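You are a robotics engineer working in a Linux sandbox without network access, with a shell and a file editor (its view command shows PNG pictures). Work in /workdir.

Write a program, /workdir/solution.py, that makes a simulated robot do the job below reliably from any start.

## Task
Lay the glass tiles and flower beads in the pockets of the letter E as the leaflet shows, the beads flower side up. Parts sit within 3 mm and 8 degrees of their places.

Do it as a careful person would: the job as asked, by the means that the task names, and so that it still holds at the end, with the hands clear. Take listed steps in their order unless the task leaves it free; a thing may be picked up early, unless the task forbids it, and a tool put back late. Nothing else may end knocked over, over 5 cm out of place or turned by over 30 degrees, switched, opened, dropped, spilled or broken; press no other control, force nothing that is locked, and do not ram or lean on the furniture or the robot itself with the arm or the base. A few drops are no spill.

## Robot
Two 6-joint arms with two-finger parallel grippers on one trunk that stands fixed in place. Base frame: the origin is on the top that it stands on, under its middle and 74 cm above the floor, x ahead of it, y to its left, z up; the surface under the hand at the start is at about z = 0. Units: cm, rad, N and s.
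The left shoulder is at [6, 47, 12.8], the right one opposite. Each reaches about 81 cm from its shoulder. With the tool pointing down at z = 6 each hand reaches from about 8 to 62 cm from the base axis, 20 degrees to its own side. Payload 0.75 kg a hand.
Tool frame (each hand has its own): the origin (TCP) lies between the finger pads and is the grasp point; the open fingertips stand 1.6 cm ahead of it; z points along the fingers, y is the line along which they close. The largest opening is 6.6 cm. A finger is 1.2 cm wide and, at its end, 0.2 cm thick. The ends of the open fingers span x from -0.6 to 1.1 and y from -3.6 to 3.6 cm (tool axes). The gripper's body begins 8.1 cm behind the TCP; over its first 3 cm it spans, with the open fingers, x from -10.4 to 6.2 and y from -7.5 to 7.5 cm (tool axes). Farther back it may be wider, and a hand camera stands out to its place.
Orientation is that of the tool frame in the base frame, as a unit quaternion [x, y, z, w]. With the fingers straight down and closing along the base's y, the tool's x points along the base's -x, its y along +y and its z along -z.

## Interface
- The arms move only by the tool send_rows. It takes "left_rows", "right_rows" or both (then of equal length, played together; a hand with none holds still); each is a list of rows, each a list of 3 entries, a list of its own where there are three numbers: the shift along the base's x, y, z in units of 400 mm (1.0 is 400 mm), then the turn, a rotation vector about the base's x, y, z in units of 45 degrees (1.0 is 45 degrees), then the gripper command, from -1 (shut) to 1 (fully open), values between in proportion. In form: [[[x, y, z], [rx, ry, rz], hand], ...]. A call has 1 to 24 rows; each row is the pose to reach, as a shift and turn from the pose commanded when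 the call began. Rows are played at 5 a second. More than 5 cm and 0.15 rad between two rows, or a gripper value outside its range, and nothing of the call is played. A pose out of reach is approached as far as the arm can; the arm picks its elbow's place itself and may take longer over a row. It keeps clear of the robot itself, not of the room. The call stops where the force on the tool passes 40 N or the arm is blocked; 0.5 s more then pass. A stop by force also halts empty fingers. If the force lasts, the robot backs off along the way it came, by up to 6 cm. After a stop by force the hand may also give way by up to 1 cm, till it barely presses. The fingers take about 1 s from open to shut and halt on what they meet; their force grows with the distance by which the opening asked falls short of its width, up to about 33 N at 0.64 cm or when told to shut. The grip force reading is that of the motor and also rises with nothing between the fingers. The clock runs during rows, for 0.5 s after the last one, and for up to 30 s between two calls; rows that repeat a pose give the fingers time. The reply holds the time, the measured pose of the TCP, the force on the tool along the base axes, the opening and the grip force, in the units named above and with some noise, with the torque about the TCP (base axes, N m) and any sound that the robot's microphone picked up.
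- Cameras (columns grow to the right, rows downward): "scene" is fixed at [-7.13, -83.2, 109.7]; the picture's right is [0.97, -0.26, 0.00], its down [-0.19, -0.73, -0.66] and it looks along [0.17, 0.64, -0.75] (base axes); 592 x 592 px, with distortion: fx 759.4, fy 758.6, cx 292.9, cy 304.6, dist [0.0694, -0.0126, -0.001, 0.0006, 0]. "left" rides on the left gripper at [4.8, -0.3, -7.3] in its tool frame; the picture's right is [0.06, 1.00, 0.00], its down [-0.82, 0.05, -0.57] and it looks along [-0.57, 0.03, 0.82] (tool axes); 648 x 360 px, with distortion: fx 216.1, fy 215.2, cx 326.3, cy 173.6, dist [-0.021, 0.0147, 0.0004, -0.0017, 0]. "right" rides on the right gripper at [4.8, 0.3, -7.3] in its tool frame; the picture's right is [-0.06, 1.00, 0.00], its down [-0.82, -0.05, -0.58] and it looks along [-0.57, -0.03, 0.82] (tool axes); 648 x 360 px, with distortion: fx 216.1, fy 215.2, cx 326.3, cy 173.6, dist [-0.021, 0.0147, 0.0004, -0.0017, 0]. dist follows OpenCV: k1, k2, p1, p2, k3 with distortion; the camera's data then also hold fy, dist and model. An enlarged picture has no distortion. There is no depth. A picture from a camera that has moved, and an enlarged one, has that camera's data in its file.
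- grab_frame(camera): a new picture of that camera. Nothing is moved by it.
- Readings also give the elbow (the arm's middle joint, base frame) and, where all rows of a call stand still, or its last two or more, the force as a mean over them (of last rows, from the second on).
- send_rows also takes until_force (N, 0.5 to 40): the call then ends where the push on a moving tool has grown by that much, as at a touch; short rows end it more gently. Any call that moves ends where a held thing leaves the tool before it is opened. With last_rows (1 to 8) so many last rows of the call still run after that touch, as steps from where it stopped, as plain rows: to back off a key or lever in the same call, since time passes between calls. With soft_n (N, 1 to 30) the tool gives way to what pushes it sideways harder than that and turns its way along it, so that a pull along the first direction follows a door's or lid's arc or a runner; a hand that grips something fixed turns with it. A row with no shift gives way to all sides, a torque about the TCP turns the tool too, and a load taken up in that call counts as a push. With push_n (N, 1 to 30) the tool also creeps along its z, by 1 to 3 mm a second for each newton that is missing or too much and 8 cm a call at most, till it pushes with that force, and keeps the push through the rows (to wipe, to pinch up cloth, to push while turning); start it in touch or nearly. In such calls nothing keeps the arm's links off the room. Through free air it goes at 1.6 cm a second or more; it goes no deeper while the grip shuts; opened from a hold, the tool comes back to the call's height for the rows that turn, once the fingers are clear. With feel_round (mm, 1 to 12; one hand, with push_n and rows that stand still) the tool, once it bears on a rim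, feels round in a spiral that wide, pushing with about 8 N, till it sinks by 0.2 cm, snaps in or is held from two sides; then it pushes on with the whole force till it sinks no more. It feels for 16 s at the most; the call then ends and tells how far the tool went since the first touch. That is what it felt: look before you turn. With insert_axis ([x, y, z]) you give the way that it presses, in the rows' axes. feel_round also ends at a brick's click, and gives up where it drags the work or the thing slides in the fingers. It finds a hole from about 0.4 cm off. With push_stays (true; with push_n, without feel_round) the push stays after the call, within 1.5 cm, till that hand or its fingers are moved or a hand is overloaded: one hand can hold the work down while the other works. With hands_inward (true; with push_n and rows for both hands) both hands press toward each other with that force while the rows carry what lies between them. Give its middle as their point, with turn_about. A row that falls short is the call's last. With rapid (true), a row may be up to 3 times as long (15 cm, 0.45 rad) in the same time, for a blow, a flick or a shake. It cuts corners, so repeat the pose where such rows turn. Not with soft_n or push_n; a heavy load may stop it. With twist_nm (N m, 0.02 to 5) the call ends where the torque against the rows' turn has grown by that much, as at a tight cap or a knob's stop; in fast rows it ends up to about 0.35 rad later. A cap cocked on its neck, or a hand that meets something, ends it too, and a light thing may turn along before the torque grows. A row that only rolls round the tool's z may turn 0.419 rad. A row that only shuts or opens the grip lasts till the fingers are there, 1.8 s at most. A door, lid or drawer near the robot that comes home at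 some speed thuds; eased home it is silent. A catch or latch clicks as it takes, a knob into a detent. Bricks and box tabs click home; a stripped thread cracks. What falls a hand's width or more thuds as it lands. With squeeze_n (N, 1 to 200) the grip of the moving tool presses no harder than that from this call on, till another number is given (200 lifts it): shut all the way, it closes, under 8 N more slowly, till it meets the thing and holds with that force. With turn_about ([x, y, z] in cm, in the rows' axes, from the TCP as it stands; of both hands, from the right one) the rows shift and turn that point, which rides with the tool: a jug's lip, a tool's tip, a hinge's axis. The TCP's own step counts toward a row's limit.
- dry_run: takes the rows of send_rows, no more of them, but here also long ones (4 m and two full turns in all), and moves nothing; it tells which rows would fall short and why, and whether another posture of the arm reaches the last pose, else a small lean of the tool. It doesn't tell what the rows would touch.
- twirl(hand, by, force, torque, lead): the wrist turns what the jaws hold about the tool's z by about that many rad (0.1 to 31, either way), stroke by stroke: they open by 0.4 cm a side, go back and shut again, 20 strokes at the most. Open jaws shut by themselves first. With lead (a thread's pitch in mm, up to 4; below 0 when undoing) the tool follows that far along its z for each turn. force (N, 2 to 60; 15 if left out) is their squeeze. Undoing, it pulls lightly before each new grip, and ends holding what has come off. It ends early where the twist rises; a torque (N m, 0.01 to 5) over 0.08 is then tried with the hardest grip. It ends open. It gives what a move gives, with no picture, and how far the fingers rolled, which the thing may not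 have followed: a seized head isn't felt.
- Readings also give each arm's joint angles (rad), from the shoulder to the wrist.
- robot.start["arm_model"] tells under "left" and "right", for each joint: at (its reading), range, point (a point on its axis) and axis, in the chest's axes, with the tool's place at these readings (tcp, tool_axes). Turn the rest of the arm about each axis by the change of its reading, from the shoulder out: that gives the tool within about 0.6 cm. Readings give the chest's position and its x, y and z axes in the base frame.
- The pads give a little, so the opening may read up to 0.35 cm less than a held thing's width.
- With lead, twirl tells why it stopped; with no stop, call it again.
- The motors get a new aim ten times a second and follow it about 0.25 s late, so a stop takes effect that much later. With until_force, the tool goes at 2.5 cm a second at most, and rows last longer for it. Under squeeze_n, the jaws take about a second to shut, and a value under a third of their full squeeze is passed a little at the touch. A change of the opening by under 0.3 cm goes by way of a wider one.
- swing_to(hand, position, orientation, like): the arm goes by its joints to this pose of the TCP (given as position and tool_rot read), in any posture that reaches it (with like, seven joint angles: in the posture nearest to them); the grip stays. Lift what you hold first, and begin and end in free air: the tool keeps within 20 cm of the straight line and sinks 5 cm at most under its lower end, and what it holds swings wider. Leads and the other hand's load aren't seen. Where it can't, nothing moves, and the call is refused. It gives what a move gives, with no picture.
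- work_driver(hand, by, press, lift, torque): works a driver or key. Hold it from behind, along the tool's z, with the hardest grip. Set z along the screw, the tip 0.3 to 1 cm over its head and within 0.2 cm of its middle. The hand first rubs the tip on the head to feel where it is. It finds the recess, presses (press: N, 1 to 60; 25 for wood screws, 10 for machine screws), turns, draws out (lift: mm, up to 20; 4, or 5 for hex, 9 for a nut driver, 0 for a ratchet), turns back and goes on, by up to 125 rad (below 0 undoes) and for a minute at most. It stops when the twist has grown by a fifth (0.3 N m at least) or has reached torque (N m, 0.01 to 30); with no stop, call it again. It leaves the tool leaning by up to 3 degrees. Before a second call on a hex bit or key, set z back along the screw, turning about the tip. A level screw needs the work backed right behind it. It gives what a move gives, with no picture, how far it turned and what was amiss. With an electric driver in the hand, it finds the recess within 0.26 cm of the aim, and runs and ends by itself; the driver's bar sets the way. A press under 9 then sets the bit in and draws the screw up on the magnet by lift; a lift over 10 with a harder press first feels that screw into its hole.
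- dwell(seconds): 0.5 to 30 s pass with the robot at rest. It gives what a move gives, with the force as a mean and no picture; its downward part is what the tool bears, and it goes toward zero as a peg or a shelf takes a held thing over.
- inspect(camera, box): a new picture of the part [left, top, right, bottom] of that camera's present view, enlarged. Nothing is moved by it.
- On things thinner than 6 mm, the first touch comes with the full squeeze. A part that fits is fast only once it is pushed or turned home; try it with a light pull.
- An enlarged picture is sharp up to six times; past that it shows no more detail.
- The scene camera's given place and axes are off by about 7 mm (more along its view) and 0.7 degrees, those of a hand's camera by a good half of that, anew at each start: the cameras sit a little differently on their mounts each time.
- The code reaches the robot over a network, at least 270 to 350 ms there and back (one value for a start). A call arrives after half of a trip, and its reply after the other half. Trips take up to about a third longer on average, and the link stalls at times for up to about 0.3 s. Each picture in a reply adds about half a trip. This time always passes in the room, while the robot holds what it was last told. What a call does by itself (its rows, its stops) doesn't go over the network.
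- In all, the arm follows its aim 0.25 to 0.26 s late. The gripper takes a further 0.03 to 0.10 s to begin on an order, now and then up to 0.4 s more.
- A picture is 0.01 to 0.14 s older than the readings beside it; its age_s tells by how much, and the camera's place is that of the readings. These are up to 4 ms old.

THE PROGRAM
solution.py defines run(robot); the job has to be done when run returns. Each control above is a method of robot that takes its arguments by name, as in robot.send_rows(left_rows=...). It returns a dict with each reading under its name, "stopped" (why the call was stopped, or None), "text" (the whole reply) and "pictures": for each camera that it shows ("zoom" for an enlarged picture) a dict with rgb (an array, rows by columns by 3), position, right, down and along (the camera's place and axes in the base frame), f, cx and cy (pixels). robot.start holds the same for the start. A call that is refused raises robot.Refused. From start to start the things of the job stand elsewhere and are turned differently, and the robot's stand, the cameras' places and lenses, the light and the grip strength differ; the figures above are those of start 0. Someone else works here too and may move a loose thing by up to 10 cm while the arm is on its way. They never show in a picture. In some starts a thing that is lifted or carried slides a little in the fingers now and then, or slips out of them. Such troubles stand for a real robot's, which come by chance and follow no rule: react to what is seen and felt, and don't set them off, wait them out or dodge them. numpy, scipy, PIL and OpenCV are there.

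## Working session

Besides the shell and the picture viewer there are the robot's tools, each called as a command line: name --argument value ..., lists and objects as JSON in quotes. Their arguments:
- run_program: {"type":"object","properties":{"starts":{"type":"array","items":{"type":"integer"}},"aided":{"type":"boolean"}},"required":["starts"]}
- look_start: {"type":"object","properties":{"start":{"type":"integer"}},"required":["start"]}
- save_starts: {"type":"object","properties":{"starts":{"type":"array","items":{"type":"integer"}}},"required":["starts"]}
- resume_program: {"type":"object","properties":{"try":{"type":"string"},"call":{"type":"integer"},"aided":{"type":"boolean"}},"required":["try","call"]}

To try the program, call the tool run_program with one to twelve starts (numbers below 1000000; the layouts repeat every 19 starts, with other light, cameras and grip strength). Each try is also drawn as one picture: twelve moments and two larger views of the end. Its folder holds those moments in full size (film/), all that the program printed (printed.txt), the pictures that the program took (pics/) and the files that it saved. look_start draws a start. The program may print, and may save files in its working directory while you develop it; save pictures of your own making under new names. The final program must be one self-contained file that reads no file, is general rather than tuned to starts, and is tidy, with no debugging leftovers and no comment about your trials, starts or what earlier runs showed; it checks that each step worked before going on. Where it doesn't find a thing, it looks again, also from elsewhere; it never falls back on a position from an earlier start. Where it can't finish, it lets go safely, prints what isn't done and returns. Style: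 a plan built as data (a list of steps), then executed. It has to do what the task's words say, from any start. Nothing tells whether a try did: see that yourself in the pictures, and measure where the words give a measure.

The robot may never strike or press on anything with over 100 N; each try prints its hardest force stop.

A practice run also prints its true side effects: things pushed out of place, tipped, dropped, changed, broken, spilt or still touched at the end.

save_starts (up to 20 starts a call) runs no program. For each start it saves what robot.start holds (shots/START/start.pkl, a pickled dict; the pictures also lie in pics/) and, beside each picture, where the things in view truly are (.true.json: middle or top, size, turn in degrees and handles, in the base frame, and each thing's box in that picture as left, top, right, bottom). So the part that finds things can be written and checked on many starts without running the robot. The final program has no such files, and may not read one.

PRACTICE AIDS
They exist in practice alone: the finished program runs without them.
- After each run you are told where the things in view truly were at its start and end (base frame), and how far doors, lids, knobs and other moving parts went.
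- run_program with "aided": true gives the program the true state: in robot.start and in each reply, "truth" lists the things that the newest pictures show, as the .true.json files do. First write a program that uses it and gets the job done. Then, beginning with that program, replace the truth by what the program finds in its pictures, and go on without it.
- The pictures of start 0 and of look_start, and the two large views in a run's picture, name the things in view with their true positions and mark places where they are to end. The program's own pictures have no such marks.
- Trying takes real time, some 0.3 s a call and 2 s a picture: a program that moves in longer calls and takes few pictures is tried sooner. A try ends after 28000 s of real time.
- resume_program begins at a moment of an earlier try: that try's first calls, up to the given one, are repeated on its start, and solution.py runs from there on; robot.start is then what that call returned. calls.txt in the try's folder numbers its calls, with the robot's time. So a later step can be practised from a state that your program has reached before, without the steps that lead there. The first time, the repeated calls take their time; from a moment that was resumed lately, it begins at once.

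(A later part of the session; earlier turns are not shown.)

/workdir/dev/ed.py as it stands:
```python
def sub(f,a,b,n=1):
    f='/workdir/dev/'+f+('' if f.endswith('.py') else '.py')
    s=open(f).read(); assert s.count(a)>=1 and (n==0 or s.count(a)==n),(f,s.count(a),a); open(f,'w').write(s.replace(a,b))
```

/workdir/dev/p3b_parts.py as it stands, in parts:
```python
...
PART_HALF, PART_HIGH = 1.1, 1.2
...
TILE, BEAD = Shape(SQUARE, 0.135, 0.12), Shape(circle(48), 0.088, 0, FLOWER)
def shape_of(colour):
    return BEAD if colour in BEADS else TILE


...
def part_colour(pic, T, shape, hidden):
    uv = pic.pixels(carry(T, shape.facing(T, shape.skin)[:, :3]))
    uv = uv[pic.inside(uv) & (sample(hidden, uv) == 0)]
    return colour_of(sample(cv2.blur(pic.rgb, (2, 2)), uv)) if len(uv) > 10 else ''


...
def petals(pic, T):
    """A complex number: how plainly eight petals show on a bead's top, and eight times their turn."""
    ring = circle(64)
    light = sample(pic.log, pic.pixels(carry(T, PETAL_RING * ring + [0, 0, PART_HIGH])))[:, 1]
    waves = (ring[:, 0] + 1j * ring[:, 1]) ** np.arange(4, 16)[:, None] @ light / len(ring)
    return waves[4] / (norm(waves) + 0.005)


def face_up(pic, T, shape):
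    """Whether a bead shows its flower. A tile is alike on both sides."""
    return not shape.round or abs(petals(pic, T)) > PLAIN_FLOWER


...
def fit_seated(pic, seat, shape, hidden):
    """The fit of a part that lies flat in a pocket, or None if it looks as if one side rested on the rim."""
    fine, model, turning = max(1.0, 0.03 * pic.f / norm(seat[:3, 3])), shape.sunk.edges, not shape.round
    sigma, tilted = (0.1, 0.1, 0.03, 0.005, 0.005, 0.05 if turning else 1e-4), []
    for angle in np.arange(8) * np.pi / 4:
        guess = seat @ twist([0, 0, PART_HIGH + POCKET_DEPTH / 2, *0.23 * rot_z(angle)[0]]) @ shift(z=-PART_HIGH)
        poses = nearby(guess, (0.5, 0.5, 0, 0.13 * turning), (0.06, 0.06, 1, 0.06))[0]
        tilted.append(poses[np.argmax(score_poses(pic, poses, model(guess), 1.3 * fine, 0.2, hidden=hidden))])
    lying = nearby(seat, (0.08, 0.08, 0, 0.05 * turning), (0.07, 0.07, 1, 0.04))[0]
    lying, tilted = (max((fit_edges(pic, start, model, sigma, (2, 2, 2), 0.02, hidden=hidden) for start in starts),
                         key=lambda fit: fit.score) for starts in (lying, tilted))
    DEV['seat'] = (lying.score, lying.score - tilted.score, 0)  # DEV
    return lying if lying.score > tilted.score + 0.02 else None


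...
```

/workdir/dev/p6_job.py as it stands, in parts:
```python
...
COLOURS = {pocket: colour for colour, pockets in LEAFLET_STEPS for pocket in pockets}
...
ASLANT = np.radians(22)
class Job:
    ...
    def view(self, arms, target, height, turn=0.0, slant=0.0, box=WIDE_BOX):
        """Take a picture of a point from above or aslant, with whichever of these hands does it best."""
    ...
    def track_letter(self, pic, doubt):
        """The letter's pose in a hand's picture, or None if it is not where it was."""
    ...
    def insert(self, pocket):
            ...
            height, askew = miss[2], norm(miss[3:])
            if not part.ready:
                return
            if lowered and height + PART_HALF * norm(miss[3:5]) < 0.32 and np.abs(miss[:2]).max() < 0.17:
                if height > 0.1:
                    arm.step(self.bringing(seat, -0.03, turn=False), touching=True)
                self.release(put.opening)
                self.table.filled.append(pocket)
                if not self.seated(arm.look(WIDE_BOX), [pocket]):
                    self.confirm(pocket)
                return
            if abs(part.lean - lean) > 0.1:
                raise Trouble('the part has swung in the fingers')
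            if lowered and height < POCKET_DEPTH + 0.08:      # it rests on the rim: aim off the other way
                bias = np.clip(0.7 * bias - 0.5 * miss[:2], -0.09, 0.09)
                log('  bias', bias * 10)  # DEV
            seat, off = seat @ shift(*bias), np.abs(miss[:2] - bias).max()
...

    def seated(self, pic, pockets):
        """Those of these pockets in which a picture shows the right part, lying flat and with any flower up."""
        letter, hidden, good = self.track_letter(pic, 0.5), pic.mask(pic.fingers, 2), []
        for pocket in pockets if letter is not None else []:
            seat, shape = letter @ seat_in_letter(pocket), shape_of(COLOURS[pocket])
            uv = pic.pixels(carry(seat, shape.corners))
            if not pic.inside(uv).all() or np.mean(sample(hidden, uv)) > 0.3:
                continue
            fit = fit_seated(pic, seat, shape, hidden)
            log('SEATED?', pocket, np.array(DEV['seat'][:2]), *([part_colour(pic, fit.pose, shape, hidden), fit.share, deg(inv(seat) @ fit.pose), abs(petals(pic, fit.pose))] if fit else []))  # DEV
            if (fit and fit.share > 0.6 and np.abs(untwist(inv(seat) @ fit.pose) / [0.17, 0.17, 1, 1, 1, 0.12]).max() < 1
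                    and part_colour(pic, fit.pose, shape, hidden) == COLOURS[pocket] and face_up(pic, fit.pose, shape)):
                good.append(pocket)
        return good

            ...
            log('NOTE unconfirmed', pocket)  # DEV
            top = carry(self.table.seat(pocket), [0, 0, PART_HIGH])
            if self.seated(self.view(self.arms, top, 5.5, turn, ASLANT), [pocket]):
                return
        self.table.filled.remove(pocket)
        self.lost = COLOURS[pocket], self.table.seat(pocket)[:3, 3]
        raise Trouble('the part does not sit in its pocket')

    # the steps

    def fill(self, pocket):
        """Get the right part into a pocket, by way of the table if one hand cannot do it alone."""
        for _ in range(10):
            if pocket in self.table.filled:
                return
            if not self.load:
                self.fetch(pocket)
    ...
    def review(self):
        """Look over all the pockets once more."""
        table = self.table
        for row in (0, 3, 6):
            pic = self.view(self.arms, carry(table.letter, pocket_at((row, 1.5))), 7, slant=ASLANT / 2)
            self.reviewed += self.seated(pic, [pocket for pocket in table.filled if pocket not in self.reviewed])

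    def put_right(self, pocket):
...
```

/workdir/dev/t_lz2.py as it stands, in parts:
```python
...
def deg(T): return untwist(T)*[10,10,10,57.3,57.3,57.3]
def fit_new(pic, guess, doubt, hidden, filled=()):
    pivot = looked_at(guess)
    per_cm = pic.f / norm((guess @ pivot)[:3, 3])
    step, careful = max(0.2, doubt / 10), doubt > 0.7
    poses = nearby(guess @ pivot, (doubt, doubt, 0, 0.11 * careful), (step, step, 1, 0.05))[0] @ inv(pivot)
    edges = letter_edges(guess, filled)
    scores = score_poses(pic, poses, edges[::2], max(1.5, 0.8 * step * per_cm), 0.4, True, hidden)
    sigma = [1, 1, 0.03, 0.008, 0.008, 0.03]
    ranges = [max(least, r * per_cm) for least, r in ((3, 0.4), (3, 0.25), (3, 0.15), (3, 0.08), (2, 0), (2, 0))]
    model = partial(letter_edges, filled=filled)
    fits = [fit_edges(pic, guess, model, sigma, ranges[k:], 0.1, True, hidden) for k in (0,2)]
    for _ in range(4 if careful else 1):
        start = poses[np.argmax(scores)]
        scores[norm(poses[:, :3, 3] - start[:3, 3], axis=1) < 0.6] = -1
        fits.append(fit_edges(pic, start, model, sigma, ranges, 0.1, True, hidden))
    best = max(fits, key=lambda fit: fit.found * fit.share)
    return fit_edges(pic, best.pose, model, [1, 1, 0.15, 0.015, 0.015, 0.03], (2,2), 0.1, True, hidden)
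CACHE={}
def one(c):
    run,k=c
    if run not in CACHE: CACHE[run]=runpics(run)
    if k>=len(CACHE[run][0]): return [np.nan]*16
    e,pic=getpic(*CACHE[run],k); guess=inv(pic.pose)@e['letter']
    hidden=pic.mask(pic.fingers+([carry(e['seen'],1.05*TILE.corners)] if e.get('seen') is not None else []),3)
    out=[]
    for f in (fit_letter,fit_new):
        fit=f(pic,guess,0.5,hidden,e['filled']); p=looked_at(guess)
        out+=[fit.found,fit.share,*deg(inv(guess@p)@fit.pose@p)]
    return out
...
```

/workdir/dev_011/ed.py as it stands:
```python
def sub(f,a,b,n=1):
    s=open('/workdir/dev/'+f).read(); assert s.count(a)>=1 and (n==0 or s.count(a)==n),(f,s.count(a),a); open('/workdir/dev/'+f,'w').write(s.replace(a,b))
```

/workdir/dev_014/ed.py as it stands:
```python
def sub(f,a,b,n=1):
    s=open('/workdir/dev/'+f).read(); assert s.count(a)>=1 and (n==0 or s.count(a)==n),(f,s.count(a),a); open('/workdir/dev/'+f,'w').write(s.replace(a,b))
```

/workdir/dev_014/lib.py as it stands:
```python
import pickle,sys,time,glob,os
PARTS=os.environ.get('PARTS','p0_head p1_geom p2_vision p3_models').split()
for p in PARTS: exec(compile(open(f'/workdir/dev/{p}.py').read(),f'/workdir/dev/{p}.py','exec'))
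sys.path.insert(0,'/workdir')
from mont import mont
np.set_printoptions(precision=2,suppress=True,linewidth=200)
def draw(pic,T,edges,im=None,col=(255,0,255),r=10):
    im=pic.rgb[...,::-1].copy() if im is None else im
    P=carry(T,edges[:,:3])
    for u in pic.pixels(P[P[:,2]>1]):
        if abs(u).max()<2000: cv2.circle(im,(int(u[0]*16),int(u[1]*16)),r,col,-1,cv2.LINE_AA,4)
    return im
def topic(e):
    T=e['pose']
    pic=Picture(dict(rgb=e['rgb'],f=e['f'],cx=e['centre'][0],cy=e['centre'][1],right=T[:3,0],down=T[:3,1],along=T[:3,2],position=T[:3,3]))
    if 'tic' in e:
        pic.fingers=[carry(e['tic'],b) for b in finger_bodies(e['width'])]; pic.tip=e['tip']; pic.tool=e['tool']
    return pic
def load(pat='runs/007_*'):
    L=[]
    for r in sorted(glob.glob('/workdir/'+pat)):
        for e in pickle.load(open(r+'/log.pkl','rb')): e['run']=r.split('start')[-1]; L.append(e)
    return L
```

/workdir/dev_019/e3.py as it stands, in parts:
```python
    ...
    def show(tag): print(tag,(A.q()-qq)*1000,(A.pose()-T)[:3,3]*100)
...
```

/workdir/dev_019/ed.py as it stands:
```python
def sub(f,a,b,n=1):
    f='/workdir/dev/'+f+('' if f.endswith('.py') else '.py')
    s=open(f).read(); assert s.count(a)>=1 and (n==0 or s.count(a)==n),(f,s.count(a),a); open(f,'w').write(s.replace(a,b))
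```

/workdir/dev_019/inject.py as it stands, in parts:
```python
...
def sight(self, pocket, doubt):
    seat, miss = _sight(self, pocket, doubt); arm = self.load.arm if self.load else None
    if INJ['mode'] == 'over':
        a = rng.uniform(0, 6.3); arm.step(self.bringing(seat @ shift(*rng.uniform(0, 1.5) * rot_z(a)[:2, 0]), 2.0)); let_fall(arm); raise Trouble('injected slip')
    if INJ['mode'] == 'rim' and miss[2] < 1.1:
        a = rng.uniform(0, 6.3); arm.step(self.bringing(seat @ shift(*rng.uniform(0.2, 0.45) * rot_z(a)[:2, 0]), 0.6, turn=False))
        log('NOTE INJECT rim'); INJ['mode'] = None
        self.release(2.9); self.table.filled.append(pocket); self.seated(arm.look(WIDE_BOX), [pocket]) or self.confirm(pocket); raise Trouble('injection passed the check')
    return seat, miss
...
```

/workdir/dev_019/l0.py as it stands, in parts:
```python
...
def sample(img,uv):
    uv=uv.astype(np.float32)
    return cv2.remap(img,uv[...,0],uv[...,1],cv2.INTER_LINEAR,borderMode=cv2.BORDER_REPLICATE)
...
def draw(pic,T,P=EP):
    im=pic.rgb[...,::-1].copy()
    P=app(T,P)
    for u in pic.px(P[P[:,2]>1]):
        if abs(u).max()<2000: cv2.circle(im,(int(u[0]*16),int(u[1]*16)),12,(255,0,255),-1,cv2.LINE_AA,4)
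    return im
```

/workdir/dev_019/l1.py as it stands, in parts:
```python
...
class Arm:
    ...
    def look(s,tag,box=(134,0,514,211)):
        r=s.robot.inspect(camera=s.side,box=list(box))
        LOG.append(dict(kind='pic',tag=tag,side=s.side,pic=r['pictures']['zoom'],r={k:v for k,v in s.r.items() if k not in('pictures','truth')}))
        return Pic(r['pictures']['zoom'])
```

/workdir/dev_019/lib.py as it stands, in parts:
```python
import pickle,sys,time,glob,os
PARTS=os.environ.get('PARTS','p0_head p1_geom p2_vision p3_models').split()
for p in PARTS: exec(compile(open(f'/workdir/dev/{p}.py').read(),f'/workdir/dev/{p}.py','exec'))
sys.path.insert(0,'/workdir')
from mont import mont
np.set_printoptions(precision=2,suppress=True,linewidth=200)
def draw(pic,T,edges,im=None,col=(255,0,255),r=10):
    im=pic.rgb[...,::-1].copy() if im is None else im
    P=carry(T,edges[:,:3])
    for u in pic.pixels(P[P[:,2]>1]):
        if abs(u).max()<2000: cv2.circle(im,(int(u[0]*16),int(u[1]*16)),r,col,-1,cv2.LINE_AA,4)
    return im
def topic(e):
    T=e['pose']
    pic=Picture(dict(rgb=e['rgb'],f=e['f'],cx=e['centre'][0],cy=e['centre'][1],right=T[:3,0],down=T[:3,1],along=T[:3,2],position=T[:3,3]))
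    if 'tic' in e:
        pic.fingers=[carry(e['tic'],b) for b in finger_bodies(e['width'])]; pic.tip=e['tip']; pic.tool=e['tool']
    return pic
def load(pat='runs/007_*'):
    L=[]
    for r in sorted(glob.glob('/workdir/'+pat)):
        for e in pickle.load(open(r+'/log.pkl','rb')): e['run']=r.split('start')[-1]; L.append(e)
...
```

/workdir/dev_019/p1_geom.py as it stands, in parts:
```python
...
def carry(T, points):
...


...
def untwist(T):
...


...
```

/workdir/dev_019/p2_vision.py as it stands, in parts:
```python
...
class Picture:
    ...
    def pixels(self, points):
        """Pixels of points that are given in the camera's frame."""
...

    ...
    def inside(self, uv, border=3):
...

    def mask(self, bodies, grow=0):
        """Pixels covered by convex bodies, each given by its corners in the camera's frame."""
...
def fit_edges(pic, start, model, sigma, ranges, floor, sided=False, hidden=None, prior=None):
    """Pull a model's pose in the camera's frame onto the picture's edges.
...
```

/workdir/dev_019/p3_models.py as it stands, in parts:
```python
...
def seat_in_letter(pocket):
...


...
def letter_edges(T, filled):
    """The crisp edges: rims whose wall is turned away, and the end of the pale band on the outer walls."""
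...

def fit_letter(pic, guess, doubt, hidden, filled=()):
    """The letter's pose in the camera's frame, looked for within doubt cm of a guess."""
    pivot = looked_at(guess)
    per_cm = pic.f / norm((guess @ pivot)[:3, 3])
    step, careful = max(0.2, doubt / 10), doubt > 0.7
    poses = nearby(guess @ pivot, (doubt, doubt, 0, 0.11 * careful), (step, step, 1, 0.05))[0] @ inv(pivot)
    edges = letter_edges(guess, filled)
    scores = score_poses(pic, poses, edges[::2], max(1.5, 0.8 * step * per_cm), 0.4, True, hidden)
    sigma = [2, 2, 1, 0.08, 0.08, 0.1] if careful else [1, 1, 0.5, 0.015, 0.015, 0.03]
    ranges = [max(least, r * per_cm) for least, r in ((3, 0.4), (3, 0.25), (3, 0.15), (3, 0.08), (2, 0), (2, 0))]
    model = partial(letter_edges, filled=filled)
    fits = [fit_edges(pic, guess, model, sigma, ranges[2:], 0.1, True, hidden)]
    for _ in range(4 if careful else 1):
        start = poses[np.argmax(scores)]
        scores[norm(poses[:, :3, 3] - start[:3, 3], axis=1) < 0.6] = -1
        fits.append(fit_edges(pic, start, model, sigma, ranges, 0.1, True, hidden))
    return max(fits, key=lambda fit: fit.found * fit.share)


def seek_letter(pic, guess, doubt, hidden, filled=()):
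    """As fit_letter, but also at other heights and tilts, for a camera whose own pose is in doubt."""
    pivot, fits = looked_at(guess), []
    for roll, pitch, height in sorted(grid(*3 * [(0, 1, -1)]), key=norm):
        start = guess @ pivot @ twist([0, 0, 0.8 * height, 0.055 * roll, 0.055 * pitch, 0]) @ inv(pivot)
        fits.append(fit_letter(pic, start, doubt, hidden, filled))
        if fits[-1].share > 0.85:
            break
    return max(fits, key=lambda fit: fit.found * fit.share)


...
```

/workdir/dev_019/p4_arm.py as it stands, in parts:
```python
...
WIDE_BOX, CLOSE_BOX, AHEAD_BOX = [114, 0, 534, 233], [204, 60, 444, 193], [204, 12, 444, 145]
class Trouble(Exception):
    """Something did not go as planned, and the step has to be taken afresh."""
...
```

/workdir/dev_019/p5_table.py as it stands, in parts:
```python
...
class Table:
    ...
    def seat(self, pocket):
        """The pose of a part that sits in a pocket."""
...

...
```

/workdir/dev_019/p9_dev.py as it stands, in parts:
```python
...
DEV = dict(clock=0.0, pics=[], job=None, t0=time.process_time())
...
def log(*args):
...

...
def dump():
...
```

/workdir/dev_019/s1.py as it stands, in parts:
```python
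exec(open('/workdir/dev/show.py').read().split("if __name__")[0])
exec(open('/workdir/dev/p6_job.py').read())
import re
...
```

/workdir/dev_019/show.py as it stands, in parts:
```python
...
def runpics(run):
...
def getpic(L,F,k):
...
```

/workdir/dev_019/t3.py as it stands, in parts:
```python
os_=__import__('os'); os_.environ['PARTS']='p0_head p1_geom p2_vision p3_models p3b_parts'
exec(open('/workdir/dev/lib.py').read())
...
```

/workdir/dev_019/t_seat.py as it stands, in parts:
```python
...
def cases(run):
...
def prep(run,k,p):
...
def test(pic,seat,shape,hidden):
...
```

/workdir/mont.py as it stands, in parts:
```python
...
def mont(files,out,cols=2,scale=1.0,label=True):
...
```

```bash
cd /workdir && python3 - <<'EOF'
exec(open('dev/ed.py').read())
sub('p3_models','''    sigma = [2, 2, 1, 0.08, 0.08, 0.1] if careful else [1, 1, 0.5, 0.015, 0.015, 0.03]
''','''    sigma = [2, 2, 1, 0.08, 0.08, 0.1] if careful else [1, 1, 0.03, 0.008, 0.008, 0.03]
''')
sub('p3_models','''    fits = [fit_edges(pic, guess, model, sigma, ranges[2:], 0.1, True, hidden)]
''','''    fits = [fit_edges(pic, guess, model, sigma, ranges[first:], 0.1, True, hidden) for first in (2, 0)]
''')
sub('p3_models','''        fits.append(fit_edges(pic, start, model, sigma, ranges, 0.1, True, hidden))
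    return max(fits, key=lambda fit: fit.found * fit.share)


def seek_letter''','''        fits.append(fit_edges(pic, start, model, sigma, ranges, 0.1, True, hidden))
    best = max(fits, key=lambda fit: fit.found * fit.share * max(0.85, 1 - 0.3 * norm(((fit.pose - guess) @ pivot)[:3, 3])))
    return best if careful else fit_edges(pic, best.pose, model, [1, 1, 0.15, 0.015, 0.015, 0.03], (2, 2), 0.1, True, hidden)


def seek_letter''')
EOF
python3 - <<'EOF'
s=open('/workdir/dev/t_lz2.py').read()
old=open('/workdir/dev_019/p3_models.py').read()
old=old[old.index('def fit_letter'):old.index('def seek_letter')].replace('def fit_letter','def fit_old')
s=s[:s.index('def fit_new')]+old+s[s.index('CACHE={}'):].replace('(fit_letter,fit_new)','(fit_old,fit_letter)')
open('/workdir/dev/t_lz2.py','w').write(s)
EOF
time python3 dev/t_lz2.py
```

```text
old share [0.31 0.83 0.86 0.91 0.99] z [0.25 0.68 1.2  1.45 5.22]
new share [0.29 0.84 0.86 0.91 0.99] z [0.25 0.68 1.2  1.36 1.51]
diff [0.01 0.05 0.82 6.81]
('016_start14', 321) [58.    1.   -0.04  0.52 -0.71 -0.15  0.06 -0.02] [56.    1.   -2.57  0.52 -0.69 -0.11  0.09 -0.02]
('016_start14', 322) [58.    1.   -0.01  0.86 -0.55 -0.09  0.07 -0.01] [57.    0.98 -1.89  0.86 -0.5  -0.12  0.09 -0.  ]
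('016_start14', 324) [54.    1.   -0.04  0.59 -0.96 -0.02  0.04 -0.03] [55.    0.98 -4.91  0.58 -0.94 -0.03  0.04 -0.02]
('016_start18', 101) [88.    0.86  0.37 -0.16 -0.48  0.46  0.11 -0.01] [86.    0.84  0.48 -0.6   0.22 -0.2   0.09  0.13]
('019_start11', 91) [69.    0.92  2.75  0.17  0.59 -0.04 -0.04  0.12] [71.    0.93  2.91 -0.12 -0.15  0.03  0.26  0.14]
('019_start11', 93) [46.    0.81 -0.25  0.2   0.64  0.36 -0.03  0.05] [51.    0.91 -0.08 -0.14 -0.15  0.24 -0.21  0.05]
('019_start11', 157) [75.    0.94  3.23 -2.59  2.84  0.06 -0.25 -0.43] [78.    0.95  0.02 -1.57  0.77  0.47 -0.37 -0.48]
('019_start11', 374) [87.    1.   -3.41  0.59  2.69  0.27 -0.71 -0.45] [89.    1.   -4.72  1.73  0.13 -0.13  0.21 -0.08]
('019_start11', 377) [118.     0.86  -4.45   2.    -0.85   0.05  -0.21  -0.48] [133.     1.    -2.74   1.55  -0.06  -0.32   0.32  -0.06]
('019_start11', 378) [83.    1.   -2.59 -0.31  0.34 -0.4   0.44  0.47] [77.    0.94 -3.68 -0.86  1.04  0.45 -0.43 -0.01]
('019_start33', 147) [35.    1.    0.04  1.26  1.13  0.11  0.24 -0.07] [32.    1.    1.04  1.26  1.12  0.18  0.04 -0.07]
('019_start33', 149) [36.    1.   -0.36  0.6   1.08  0.12  0.19 -0.02] [35.    1.    0.66  0.59  1.05  0.16  0.09 -0.04]
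('019_start33', 150) [30.    0.97  0.32  0.79  0.99  0.1   0.22 -0.11] [30.    0.97  1.42  0.79  0.99  0.14  0.11 -0.19]
('019_start35', 223) [91.    1.   -3.74  4.62 -5.22  0.38 -0.04  0.  ] [87.    1.   -0.29  0.84 -0.73  0.48 -0.13 -0.07]
('019_start35', 254) [102.     0.73   2.54  -2.51   1.11  -0.34  -1.01  -0.71] [131.     1.     3.    -1.93  -0.31   0.52  -0.16  -0.09]
real	0m59.454s
user	1m50.514s
sys	0m2.683s
```

```bash
cd /workdir && cat > dev/t_l223.py <<'EOF'
exec(open('/workdir/dev/show.py').read().split("if __name__")[0])
ims=[]
def deg(T): return untwist(T)*[10,10,10,57.3,57.3,57.3]
for run,k in (('016_start14',321),('016_start14',324),('019_start11',374),('019_start11',378),('019_start33',149),('019_start11',157)):
    e,pic=getpic(*runpics(run),k); guess=inv(pic.pose)@e['letter']
    hidden=pic.mask(pic.fingers+([carry(e['seen'],1.05*TILE.corners)] if e.get('seen') is not None else []),3)
    fit=fit_letter(pic,guess,0.5,hidden,e['filled']); print(run,k,fit.found,fit.share,fit.score,deg(inv(guess)@fit.pose).round(2))
    im=pic.rgb[...,::-1].copy(); draw(pic,fit.pose,letter_edges(fit.pose,e['filled']),im,(0,0,255),20); draw(pic,guess,letter_edges(guess,e['filled']),im,(0,255,0),14); ims.append(im)
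mont(ims,'/workdir/pics/v.png',2,1.0)
EOF
python3 dev/t_l223.py; grep -n "letter\|MISS\|=====" runs/016_start14/log.txt | sed -n '/p318 /,/p327 /p' | cut -c1-150
```

```text
016_start14 321 56 1.0 0.8633918806483498 [-2.55  0.51 -0.87 -0.11  0.09 -0.02]
016_start14 324 55 0.9821428571428571 0.8458871210780308 [-4.88  0.58 -1.   -0.03  0.04 -0.02]
019_start11 374 89 1.0 0.9018501816393697 [-4.84  1.74  0.35 -0.13  0.21 -0.08]
019_start11 378 77 0.9390243902439024 0.7974493989161892 [-3.68 -0.85 -0.01  0.45 -0.43 -0.01]
019_start33 149 35 1.0 0.8118468462037373 [ 0.61  0.61  0.86  0.16  0.09 -0.04]
019_start11 157 78 0.9512195121951219 0.7802836527971755 [-0.78 -1.21 -0.3   0.47 -0.37 -0.48]
1406:1248.2 p318   letter 60 1.00 [ 0.31  0.74 -0.87 -0.12  0.01 -0.01]
1407:1248.2 p318   MISS [-0.95 -1.27  8.13  1.14  0.81  0.71] [-1.4, -4.3, -1.2]
1410:1250.0 p319   letter 60 1.00 [ 0.14  0.73 -0.86 -0.1  -0.02 -0.  ]
1411:1250.0 p319   MISS [-0.69 -1.3   8.34  1.13  0.72  0.72] [-1.2, -3.0, -1.9]
1414:1251.9 p320   letter 61 1.00 [ 0.25  0.75 -0.76 -0.09  0.07  0.03]
1415:1251.9 p320   MISS [-0.86 -1.07  8.24  1.15  0.85  0.69] [2.6, 6.8, -1.9]
1418:1253.8 p321   letter 58 1.00 [-0.    0.52 -0.95 -0.15  0.06 -0.02]
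1419:1253.8 p321   MISS [-2.77 -0.48  7.19  1.15  1.12  0.69] [2.6, 9.4, -1.7]
1422:1255.7 p322   letter 58 1.00 [-0.    0.86 -0.69 -0.09  0.07 -0.01]
1423:1255.7 p322   MISS [-1.98 -0.77  7.37  1.14  0.84  0.71] [-1.2, -4.2, 0.3]
1426:1257.6 p323   letter 61 1.00 [ 0.62  0.59 -0.71 -0.08  0.07  0.03]
1427:1257.6 p323   MISS [ 0.19 -1.22  8.33  1.05  0.53  0.71] [-1.2, -5.4, -1.3]
1430:1259.6 p324   letter 54 1.00 [-0.    0.58 -0.99 -0.02  0.04 -0.03]
1431:1259.6 p324   MISS [-0.33 -0.47  2.24  1.01  0.18  0.79] [0.9, 3.8, 1.1]
1434:1264.8 p325   letter 142 1.00 [-0.55  2.16 -1.08 -0.33 -0.04 -0.5 ]
1436:1264.8 p325 ===== put right the blue bead of row 4, column 1
1437:1264.8 p325 ===== put right the blue bead of row 4, column 4
1438:1264.8 p325 ===== put right the red bead of row 1, column 4
1439:1264.8 p325 ===== put right the red bead of row 7, column 4
1441:1269.0 p326   letter 135 1.00 [ 0.26  0.99  0.24  0.12  0.08 -0.  ]
1443:1269.0 p326 ===== put right the white tile of row 2, column 1
1444:1269.0 p326 ===== put right the white tile of row 4, column 2
1445:1269.0 p326 ===== put right the white tile of row 6, column 1
1446:1269.0 p326 ===== empty the hands
1447:1269.0 p326 ===== draw the left hand back
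1448:1269.0 p326 ===== draw the right hand back
```

View /workdir/pics/v.png

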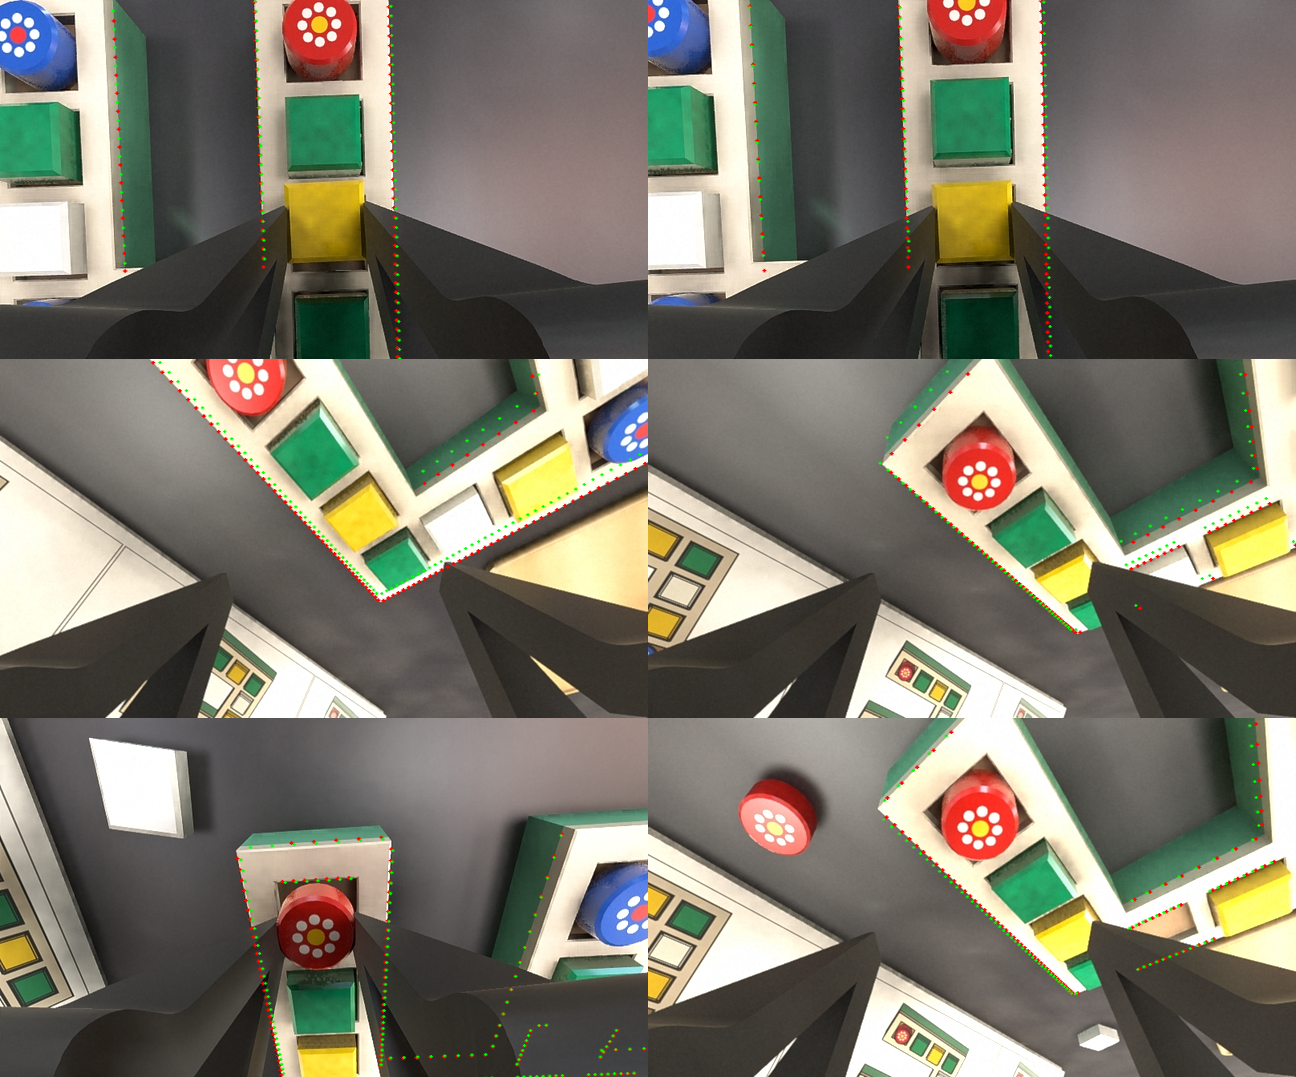

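```bash
cd /workdir && python3 - <<'EOF'
exec(open('dev/ed.py').read())
sub('p3_models','''model, [1, 1, 0.15, 0.015, 0.015, 0.03], (2, 2)''','''model, [0.05, 0.05, 0.15, 0.015, 0.015, 0.03], (2, 2)''')
EOF
time python3 dev/t_lz2.py
```

```text
old share [0.31 0.83 0.86 0.91 0.99] z [0.25 0.68 1.2  1.45 5.22]
new share [0.29 0.84 0.86 0.91 0.99] z [0.25 0.68 1.16 1.33 1.47]
diff [0.01 0.05 0.8  7.87]
('016_start14', 321) [58.    1.   -0.04  0.52 -0.71 -0.15  0.06 -0.02] [56.    1.   -2.64  0.52 -0.69 -0.11  0.09 -0.01]
('016_start14', 322) [58.    1.   -0.01  0.86 -0.55 -0.09  0.07 -0.01] [57.    0.98 -1.91  0.86 -0.5  -0.12  0.09 -0.  ]
('016_start14', 324) [54.    1.   -0.04  0.59 -0.96 -0.02  0.04 -0.03] [55.    0.98 -5.03  0.58 -0.94 -0.03  0.03 -0.02]
('016_start18', 101) [88.    0.86  0.37 -0.16 -0.48  0.46  0.11 -0.01] [86.    0.84  0.48 -0.6   0.21 -0.2   0.09  0.13]
('019_start11', 91) [69.    0.92  2.75  0.17  0.59 -0.04 -0.04  0.12] [70.    0.93  2.9  -0.12 -0.11  0.1   0.25  0.17]
('019_start11', 93) [46.    0.81 -0.25  0.2   0.64  0.36 -0.03  0.05] [51.    0.91 -0.11 -0.11  0.01  0.36 -0.18  0.07]
('019_start11', 157) [75.    0.94  3.23 -2.59  2.84  0.06 -0.25 -0.43] [77.    0.94  0.02 -1.51  0.67  0.4  -0.34 -0.46]
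('019_start11', 374) [87.    1.   -3.41  0.59  2.69  0.27 -0.71 -0.45] [89.    1.   -4.73  1.73  0.12 -0.12  0.2  -0.08]
('019_start11', 377) [118.     0.86  -4.45   2.    -0.85   0.05  -0.21  -0.48] [133.     1.    -2.74   1.55  -0.06  -0.32   0.32  -0.06]
('019_start11', 378) [83.    1.   -2.59 -0.31  0.34 -0.4   0.44  0.47] [77.    0.94 -3.68 -0.84  1.02  0.45 -0.4   0.01]
('019_start32', 99) [38.    1.    1.47  0.56  1.09  0.5   0.48  0.01] [34.    0.89  1.67  0.42  0.35  0.3   0.15 -0.01]
('019_start33', 147) [35.    1.    0.04  1.26  1.13  0.11  0.24 -0.07] [32.    1.    1.03  1.27  1.07  0.17 -0.04 -0.12]
('019_start33', 149) [36.    1.   -0.36  0.6   1.08  0.12  0.19 -0.02] [35.    1.    0.65  0.6   1.    0.13 -0.   -0.07]
('019_start33', 150) [30.    0.97  0.32  0.79  0.99  0.1   0.22 -0.11] [30.    0.97  1.41  0.8   0.95  0.11  0.05 -0.22]
('019_start35', 223) [91.    1.   -3.74  4.62 -5.22  0.38 -0.04  0.  ] [80.    0.94  0.54  0.6   0.02  0.07  0.25  0.25]
('019_start35', 251) [85.    1.    4.41 -1.44 -0.55  0.42 -0.28 -0.15] [82.    0.98  4.98 -1.94  0.61  0.59 -0.68 -0.29]
('019_start35', 254) [102.     0.73   2.54  -2.51   1.11  -0.34  -1.01  -0.71] [131.     1.     3.    -1.93  -0.31   0.52  -0.16  -0.09]
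real	0m57.024s
user	1m48.681s
sys	0m2.592s
```

```bash
cd /workdir && cat > dev/t_l223.py <<'EOF'
exec(open('/workdir/dev/show.py').read().split("if __name__")[0])
def deg(T): return untwist(T)*[10,10,10,57.3,57.3,57.3]
_fe=fit_edges
def fit_edges(pic,start,*a,**k):
    f=_fe(pic,start,*a,**k); print('    ',deg(inv(guess)@start).round(2),'->',f.found,round(f.share,2),deg(inv(guess)@f.pose).round(2)); return f
for run,k in (('016_start14',321),('016_start14',324),('019_start33',149),('019_start32',99)):
    e,pic=getpic(*runpics(run),k); guess=inv(pic.pose)@e['letter']
    hidden=pic.mask(pic.fingers+([carry(e['seen'],1.05*TILE.corners)] if e.get('seen') is not None else []),3)
    fit=fit_letter(pic,guess,0.5,hidden,e['filled']); print(run,k,fit.found,fit.share,fit.score,deg(inv(guess)@fit.pose).round(2))
EOF
python3 dev/t_l223.py
```

```text
     [ 0.  0.  0.  0. -0. -0.] -> 56 1.0 [-2.63  0.48 -0.44  0.11  0.31 -0.01]
     [ 0.  0.  0.  0. -0. -0.] -> 56 1.0 [-2.61  0.48 -0.44  0.11  0.31 -0.01]
     [ 0.  0.  0.  0. -0. -0.] -> 56 1.0 [-2.61  0.48 -0.44  0.11  0.31 -0.01]
     [-2.61  0.48 -0.44  0.11  0.31 -0.01] -> 56 1.0 [-2.62  0.51 -0.87 -0.11  0.09 -0.01]
016_start14 321 56 1.0 0.8632454184165189 [-2.62  0.51 -0.87 -0.11  0.09 -0.01]
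     [ 0.  0.  0. -0.  0. -0.] -> 49 0.91 [-2.45  0.55 -0.43  0.25  0.37 -0.03]
     [ 0.  0.  0. -0.  0. -0.] -> 47 0.87 [-2.14  0.55 -0.4   0.24  0.38 -0.04]
     [-2. -0.  0. -0.  0. -0.] -> 52 0.93 [-5.    0.55 -0.41  0.25  0.34 -0.04]
     [-5.    0.55 -0.41  0.25  0.34 -0.04] -> 55 0.98 [-5.    0.58 -0.99 -0.03  0.03 -0.02]
016_start14 324 55 0.9821428571428571 0.845858009385371 [-5.    0.58 -0.99 -0.03  0.03 -0.02]
     [ 0. -0.  0. -0. -0.  0.] -> 35 0.97 [-0.66  0.74  0.22  0.28 -0.38 -0.17]
     [ 0. -0.  0. -0. -0.  0.] -> 35 0.97 [-0.66  0.74  0.22  0.28 -0.37 -0.18]
     [ 2.  0.  0. -0. -0.  0.] -> 37 1.0 [ 0.39  0.7   0.23  0.28 -0.34 -0.15]
     [ 0.39  0.7   0.23  0.28 -0.34 -0.15] -> 35 1.0 [ 0.53  0.65  0.79  0.13 -0.   -0.07]
019_start33 149 35 1.0 0.8080441877772516 [ 0.53  0.65  0.79  0.13 -0.   -0.07]
     [ 0.  0.  0.  0. -0. -0.] -> 34 0.89 [ 1.78  0.32 -0.    0.07  0.01 -0.04]
     [ 0.  0.  0.  0. -0. -0.] -> 34 0.89 [ 1.79  0.33 -0.    0.07  0.02 -0.04]
     [ 2.  0.  0.  0. -0. -0.] -> 34 0.89 [ 1.78  0.33 -0.    0.07  0.01 -0.04]
     [ 1.78  0.32 -0.    0.07  0.01 -0.04] -> 34 0.89 [ 1.68  0.42  0.45  0.3   0.15 -0.01]
019_start32 99 34 0.8947368421052632 0.7679747522299457 [ 1.68  0.42  0.45  0.3   0.15 -0.01]
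```

```bash
cd /workdir && python3 - <<'EOF'
exec(open('dev/ed.py').read())
sub('p3_models','''else [1, 1, 0.03, 0.008, 0.008, 0.03]''','''else [0.15, 0.15, 0.03, 0.008, 0.008, 0.03]''')
sub('p3_models','''model, [0.05, 0.05, 0.15, 0.015, 0.015, 0.03], (2, 2)''','''model, [0.1, 0.1, 0.3, 0.015, 0.015, 0.03], ranges[2:]''')
EOF
time python3 dev/t_lz2.py
```

```text
old share [0.31 0.83 0.86 0.91 0.99] z [0.25 0.68 1.2  1.45 5.22]
new share [0.25 0.84 0.86 0.91 0.99] z [0.25 0.69 1.19 1.37 1.49]
diff [0.01 0.04 0.67 6.84]
('016_start14', 180) [36.    1.    1.63  0.6   1.19  0.16  0.22 -0.19] [44.    1.    2.71  0.6   1.11  0.13  0.11 -0.21]
('016_start14', 182) [35.    1.    1.03  0.93  1.08  0.11  0.24 -0.05] [43.    1.    2.11  0.94  1.02  0.11  0.1  -0.04]
('016_start16', 134) [48.    0.31 -2.03  0.35  0.13  0.28  1.21 -0.14] [37.    0.25 -0.63  0.4   0.24 -0.44  0.67 -0.31]
('016_start18', 101) [88.    0.86  0.37 -0.16 -0.48  0.46  0.11 -0.01] [86.    0.84  0.48 -0.6   0.21 -0.21  0.09  0.13]
('019_start11', 157) [75.    0.94  3.23 -2.59  2.84  0.06 -0.25 -0.43] [77.    0.94  0.02 -1.54  0.71  0.43 -0.35 -0.47]
('019_start11', 374) [87.    1.   -3.41  0.59  2.69  0.27 -0.71 -0.45] [89.    1.   -4.71  1.73  0.12 -0.13  0.22 -0.07]
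('019_start11', 377) [118.     0.86  -4.45   2.    -0.85   0.05  -0.21  -0.48] [133.     1.    -2.74   1.55  -0.06  -0.32   0.32  -0.07]
('019_start11', 378) [83.    1.   -2.59 -0.31  0.34 -0.4   0.44  0.47] [78.    0.95 -3.68 -0.85  1.03  0.46 -0.38  0.03]
('019_start33', 147) [35.    1.    0.04  1.26  1.13  0.11  0.24 -0.07] [31.    1.    1.07  1.26  1.12  0.17  0.1  -0.07]
('019_start33', 149) [36.    1.   -0.36  0.6   1.08  0.12  0.19 -0.02] [34.    1.    0.65  0.59  1.04  0.14  0.14 -0.04]
('019_start35', 223) [91.    1.   -3.74  4.62 -5.22  0.38 -0.04  0.  ] [87.    1.   -0.26  0.84 -0.71  0.46 -0.1  -0.05]
('019_start35', 254) [102.     0.73   2.54  -2.51   1.11  -0.34  -1.01  -0.71] [131.     1.     3.    -1.93  -0.31   0.52  -0.16  -0.09]
('019_start40', 150) [34.    1.   -1.25 -0.35  0.24 -0.04  0.01 -0.02] [32.    1.    0.17 -0.34  0.25 -0.05 -0.01 -0.01]
real	0m58.531s
user	1m51.837s
sys	0m2.650s
```

```bash
cd /workdir && python3 - <<'EOF'
exec(open('dev/ed.py').read())
sub('p3b_parts','''    """The fit of a part that lies flat in a pocket, or None if it looks as if one side rested on the rim."""''',
'''    """The fit of a part that lies flat in a pocket, and by how much it beats that of one which rests on the rim."""''')
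sub('p3b_parts','''    DEV['seat'] = (lying.score, lying.score - tilted.score, 0)  # DEV
    return lying if lying.score > tilted.score + 0.02 else None
''','''    return lying, lying.score - tilted.score


def judge_seat(pic, seat, colour):
    """Whether a picture shows the right part flat in its seat, with any flower up. None if it does not tell."""
    shape, hidden = shape_of(colour), pic.mask(pic.fingers, 2)
    uv = pic.pixels(carry(seat, shape.corners))
    if not pic.inside(uv).all() or np.mean(sample(hidden, uv)) > 0.3:
        return None
    fit, lead = fit_seated(pic, seat, shape, hidden)
    log('SEATED?', colour, fit.score, lead, part_colour(pic, fit.pose, shape, hidden), fit.share, deg(inv(seat) @ fit.pose), abs(petals(pic, fit.pose)))  # DEV
    if lead < -0.03 or fit.score < 0.45 or part_colour(pic, fit.pose, shape, hidden) != colour or not face_up(pic, fit.pose, shape):
        return False
    centred = np.abs(untwist(inv(seat) @ fit.pose) / [0.17, 0.17, 1, 1, 1, 0.12]).max() < 1
    return True if lead > 0.02 and fit.share > 0.6 and centred else None
''')
s=open('dev/p6_job.py').read()
a=s.index('    def seated(self, pic, pockets):'); b=s.index('    # the steps')
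s=s[:a]+'''    def verdicts(self, pic, pockets):
        """For each of these pockets, whether a picture shows it well filled. None if it does not tell."""
        letter = self.track_letter(pic, 0.5)
        found = {pocket: None if letter is None else judge_seat(pic, letter @ seat_in_letter(pocket), COLOURS[pocket])
                 for pocket in pockets}
        log('  verdicts', found)  # DEV
        return found

    def confirm(self, pocket):
        """Look at a filled pocket from several sides. If the part sits badly, the pocket counts as empty again."""
        verdicts = []
        for turn in (0, 1.2, -1.2, 2.2):
            log('NOTE unconfirmed', pocket)  # DEV
            top = carry(self.table.seat(pocket), [0, 0, PART_HIGH])
            verdicts.append(self.verdicts(self.view(self.arms, top, 5.5, turn, ASLANT), [pocket])[pocket])
            if verdicts[-1]:
                return
        if verdicts.count(False) > 1:
            self.table.filled.remove(pocket)
            self.lost = COLOURS[pocket], self.table.seat(pocket)[:3, 3]
            raise Trouble('the part does not sit in its pocket')

'''+s[b:]
open('dev/p6_job.py','w').write(s)
sub('p6_job','''if not self.seated(arm.look(WIDE_BOX), [pocket]):''','''if not self.verdicts(arm.look(WIDE_BOX), [pocket])[pocket]:''')
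sub('p6_job','''            self.reviewed += self.seated(pic, [pocket for pocket in table.filled if pocket not in self.reviewed])
''','''            verdicts = self.verdicts(pic, [pocket for pocket in table.filled if pocket not in self.reviewed])
            self.reviewed += [pocket for pocket in verdicts if verdicts[pocket]]
''')
s=open('dev/inject.py').read().replace("self.seated(arm.look(WIDE_BOX), [pocket]) or","self.verdicts(arm.look(WIDE_BOX), [pocket])[pocket] or")
open('dev/inject.py','w').write(s)
EOF
cat > dev/t_seat4.py <<'EOF'
exec(open('/workdir/dev/t_seat.py').read().split("def test(")[0])
def deg(T): return untwist(T)
def one(c):
    run,k,p,bad=c
    try: pic,seat,shape,hidden=prep(run,k,p)
    except IndexError: return (np.nan,)*4
    v=judge_seat(pic,seat,COLOURS[p]); view=inv(seat)[:3,3]; f,lead=fit_seated(pic,seat,shape,hidden)
    return ({True:1,None:0,False:-1}[v],np.degrees(np.arccos(view[2]/norm(view))),f.score,lead)
if __name__=='__main__':
    C=sum([cases(r) for r in sys.argv[1:]],[])
    with Pool() as P: R=np.array(P.map(one,C,8))
    pickle.dump((C,R),open('/tmp/seat4.pkl','wb'))
    bad=np.array([c[3] for c in C])
    for b in (False,True):
        for lo,hi in ((0,10),(10,18),(18,26),(26,36),(36,90)):
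            r=R[(bad==b)&(R[:,1]>=lo)&(R[:,1]<hi)]
            if len(r): print(b,lo,hi,len(r),'good/unclear/bad',[(r[:,0]==v).sum() for v in (1,0,-1)],'lead',np.quantile(r[:,3],[0,.05,.5,.95,1]),'s0',np.quantile(r[:,2],[0,.05,.5,.95,1]))
    for c,r in zip(C,R):
        if r[0]==(1 if c[3] else -1): print(c,COLOURS[c[2]],r)
EOF
time python3 dev/t_seat4.py 015_start2 015_start4 $(ls runs | grep "^019\|016_start1[036]\|016_start21")
```

```text
False 0 10 37 good/unclear/bad [np.int64(28), np.int64(7), np.int64(2)] lead [-0.05 -0.03  0.07  0.17  0.2 ] s0 [0.46 0.55 0.72 0.87 0.89]
False 10 18 78 good/unclear/bad [np.int64(71), np.int64(3), np.int64(4)] lead [-0.06  0.    0.09  0.18  0.2 ] s0 [0.26 0.57 0.69 0.82 0.86]
False 18 26 123 good/unclear/bad [np.int64(118), np.int64(3), np.int64(2)] lead [-0.1   0.03  0.11  0.2   0.26] s0 [0.29 0.61 0.71 0.8  0.88]
False 26 36 139 good/unclear/bad [np.int64(135), np.int64(2), np.int64(2)] lead [-0.11  0.04  0.16  0.27  0.34] s0 [0.34 0.63 0.74 0.87 0.97]
False 36 90 105 good/unclear/bad [np.int64(103), np.int64(1), np.int64(1)] lead [-0.03  0.08  0.19  0.3   0.35] s0 [0.46 0.64 0.79 0.88 0.97]
True 0 10 21 good/unclear/bad [np.int64(0), np.int64(5), np.int64(16)] lead [-0.49 -0.26 -0.13 -0.02  0.01] s0 [0.42 0.43 0.54 0.62 0.64]
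True 10 18 23 good/unclear/bad [np.int64(0), np.int64(0), np.int64(23)] lead [-0.47 -0.41 -0.22 -0.08 -0.06] s0 [0.35 0.37 0.47 0.58 0.58]
True 18 26 17 good/unclear/bad [np.int64(0), np.int64(2), np.int64(15)] lead [-0.32 -0.3  -0.16 -0.01  0.01] s0 [0.35 0.39 0.53 0.56 0.56]
True 26 36 20 good/unclear/bad [np.int64(0), np.int64(0), np.int64(20)] lead [-0.31 -0.31 -0.21 -0.1  -0.07] s0 [0.36 0.42 0.48 0.59 0.62]
True 36 90 3 good/unclear/bad [np.int64(0), np.int64(0), np.int64(3)] lead [-0.35 -0.35 -0.33 -0.31 -0.3 ] s0 [0.46 0.47 0.51 0.53 0.53]
('016_start10', 179, (6, 1), False) yellow [-1.   14.43  0.6  -0.03]
('016_start13', 147, (3, 0), False) blue [-1.   21.54  0.29 -0.04]
('016_start13', 248, (4, 0), False) yellow [-1.    9.88  0.51 -0.03]
('016_start16', 134, (3, 0), False) blue [-1.   14.13  0.26 -0.06]
('019_start11', 156, (0, 3), False) red [-1.   23.41  0.4  -0.1 ]
('019_start11', 157, (0, 3), False) red [-1.   28.05  0.34 -0.11]
('019_start11', 372, (5, 0), False) white [-1.    9.37  0.46 -0.05]
('019_start11', 374, (1, 0), False) white [-1.   36.96  0.46 -0.03]
('019_start11', 378, (0, 3), False) red [-1.   30.4   0.35 -0.09]
('019_start32', 104, (4, 0), False) yellow [-1.   16.15  0.61 -0.03]
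('019_start35', 168, (6, 1), False) yellow [-1.   15.58  0.63 -0.06]
real	3m12.014s
user	5m31.966s
sys	0m46.743s
```

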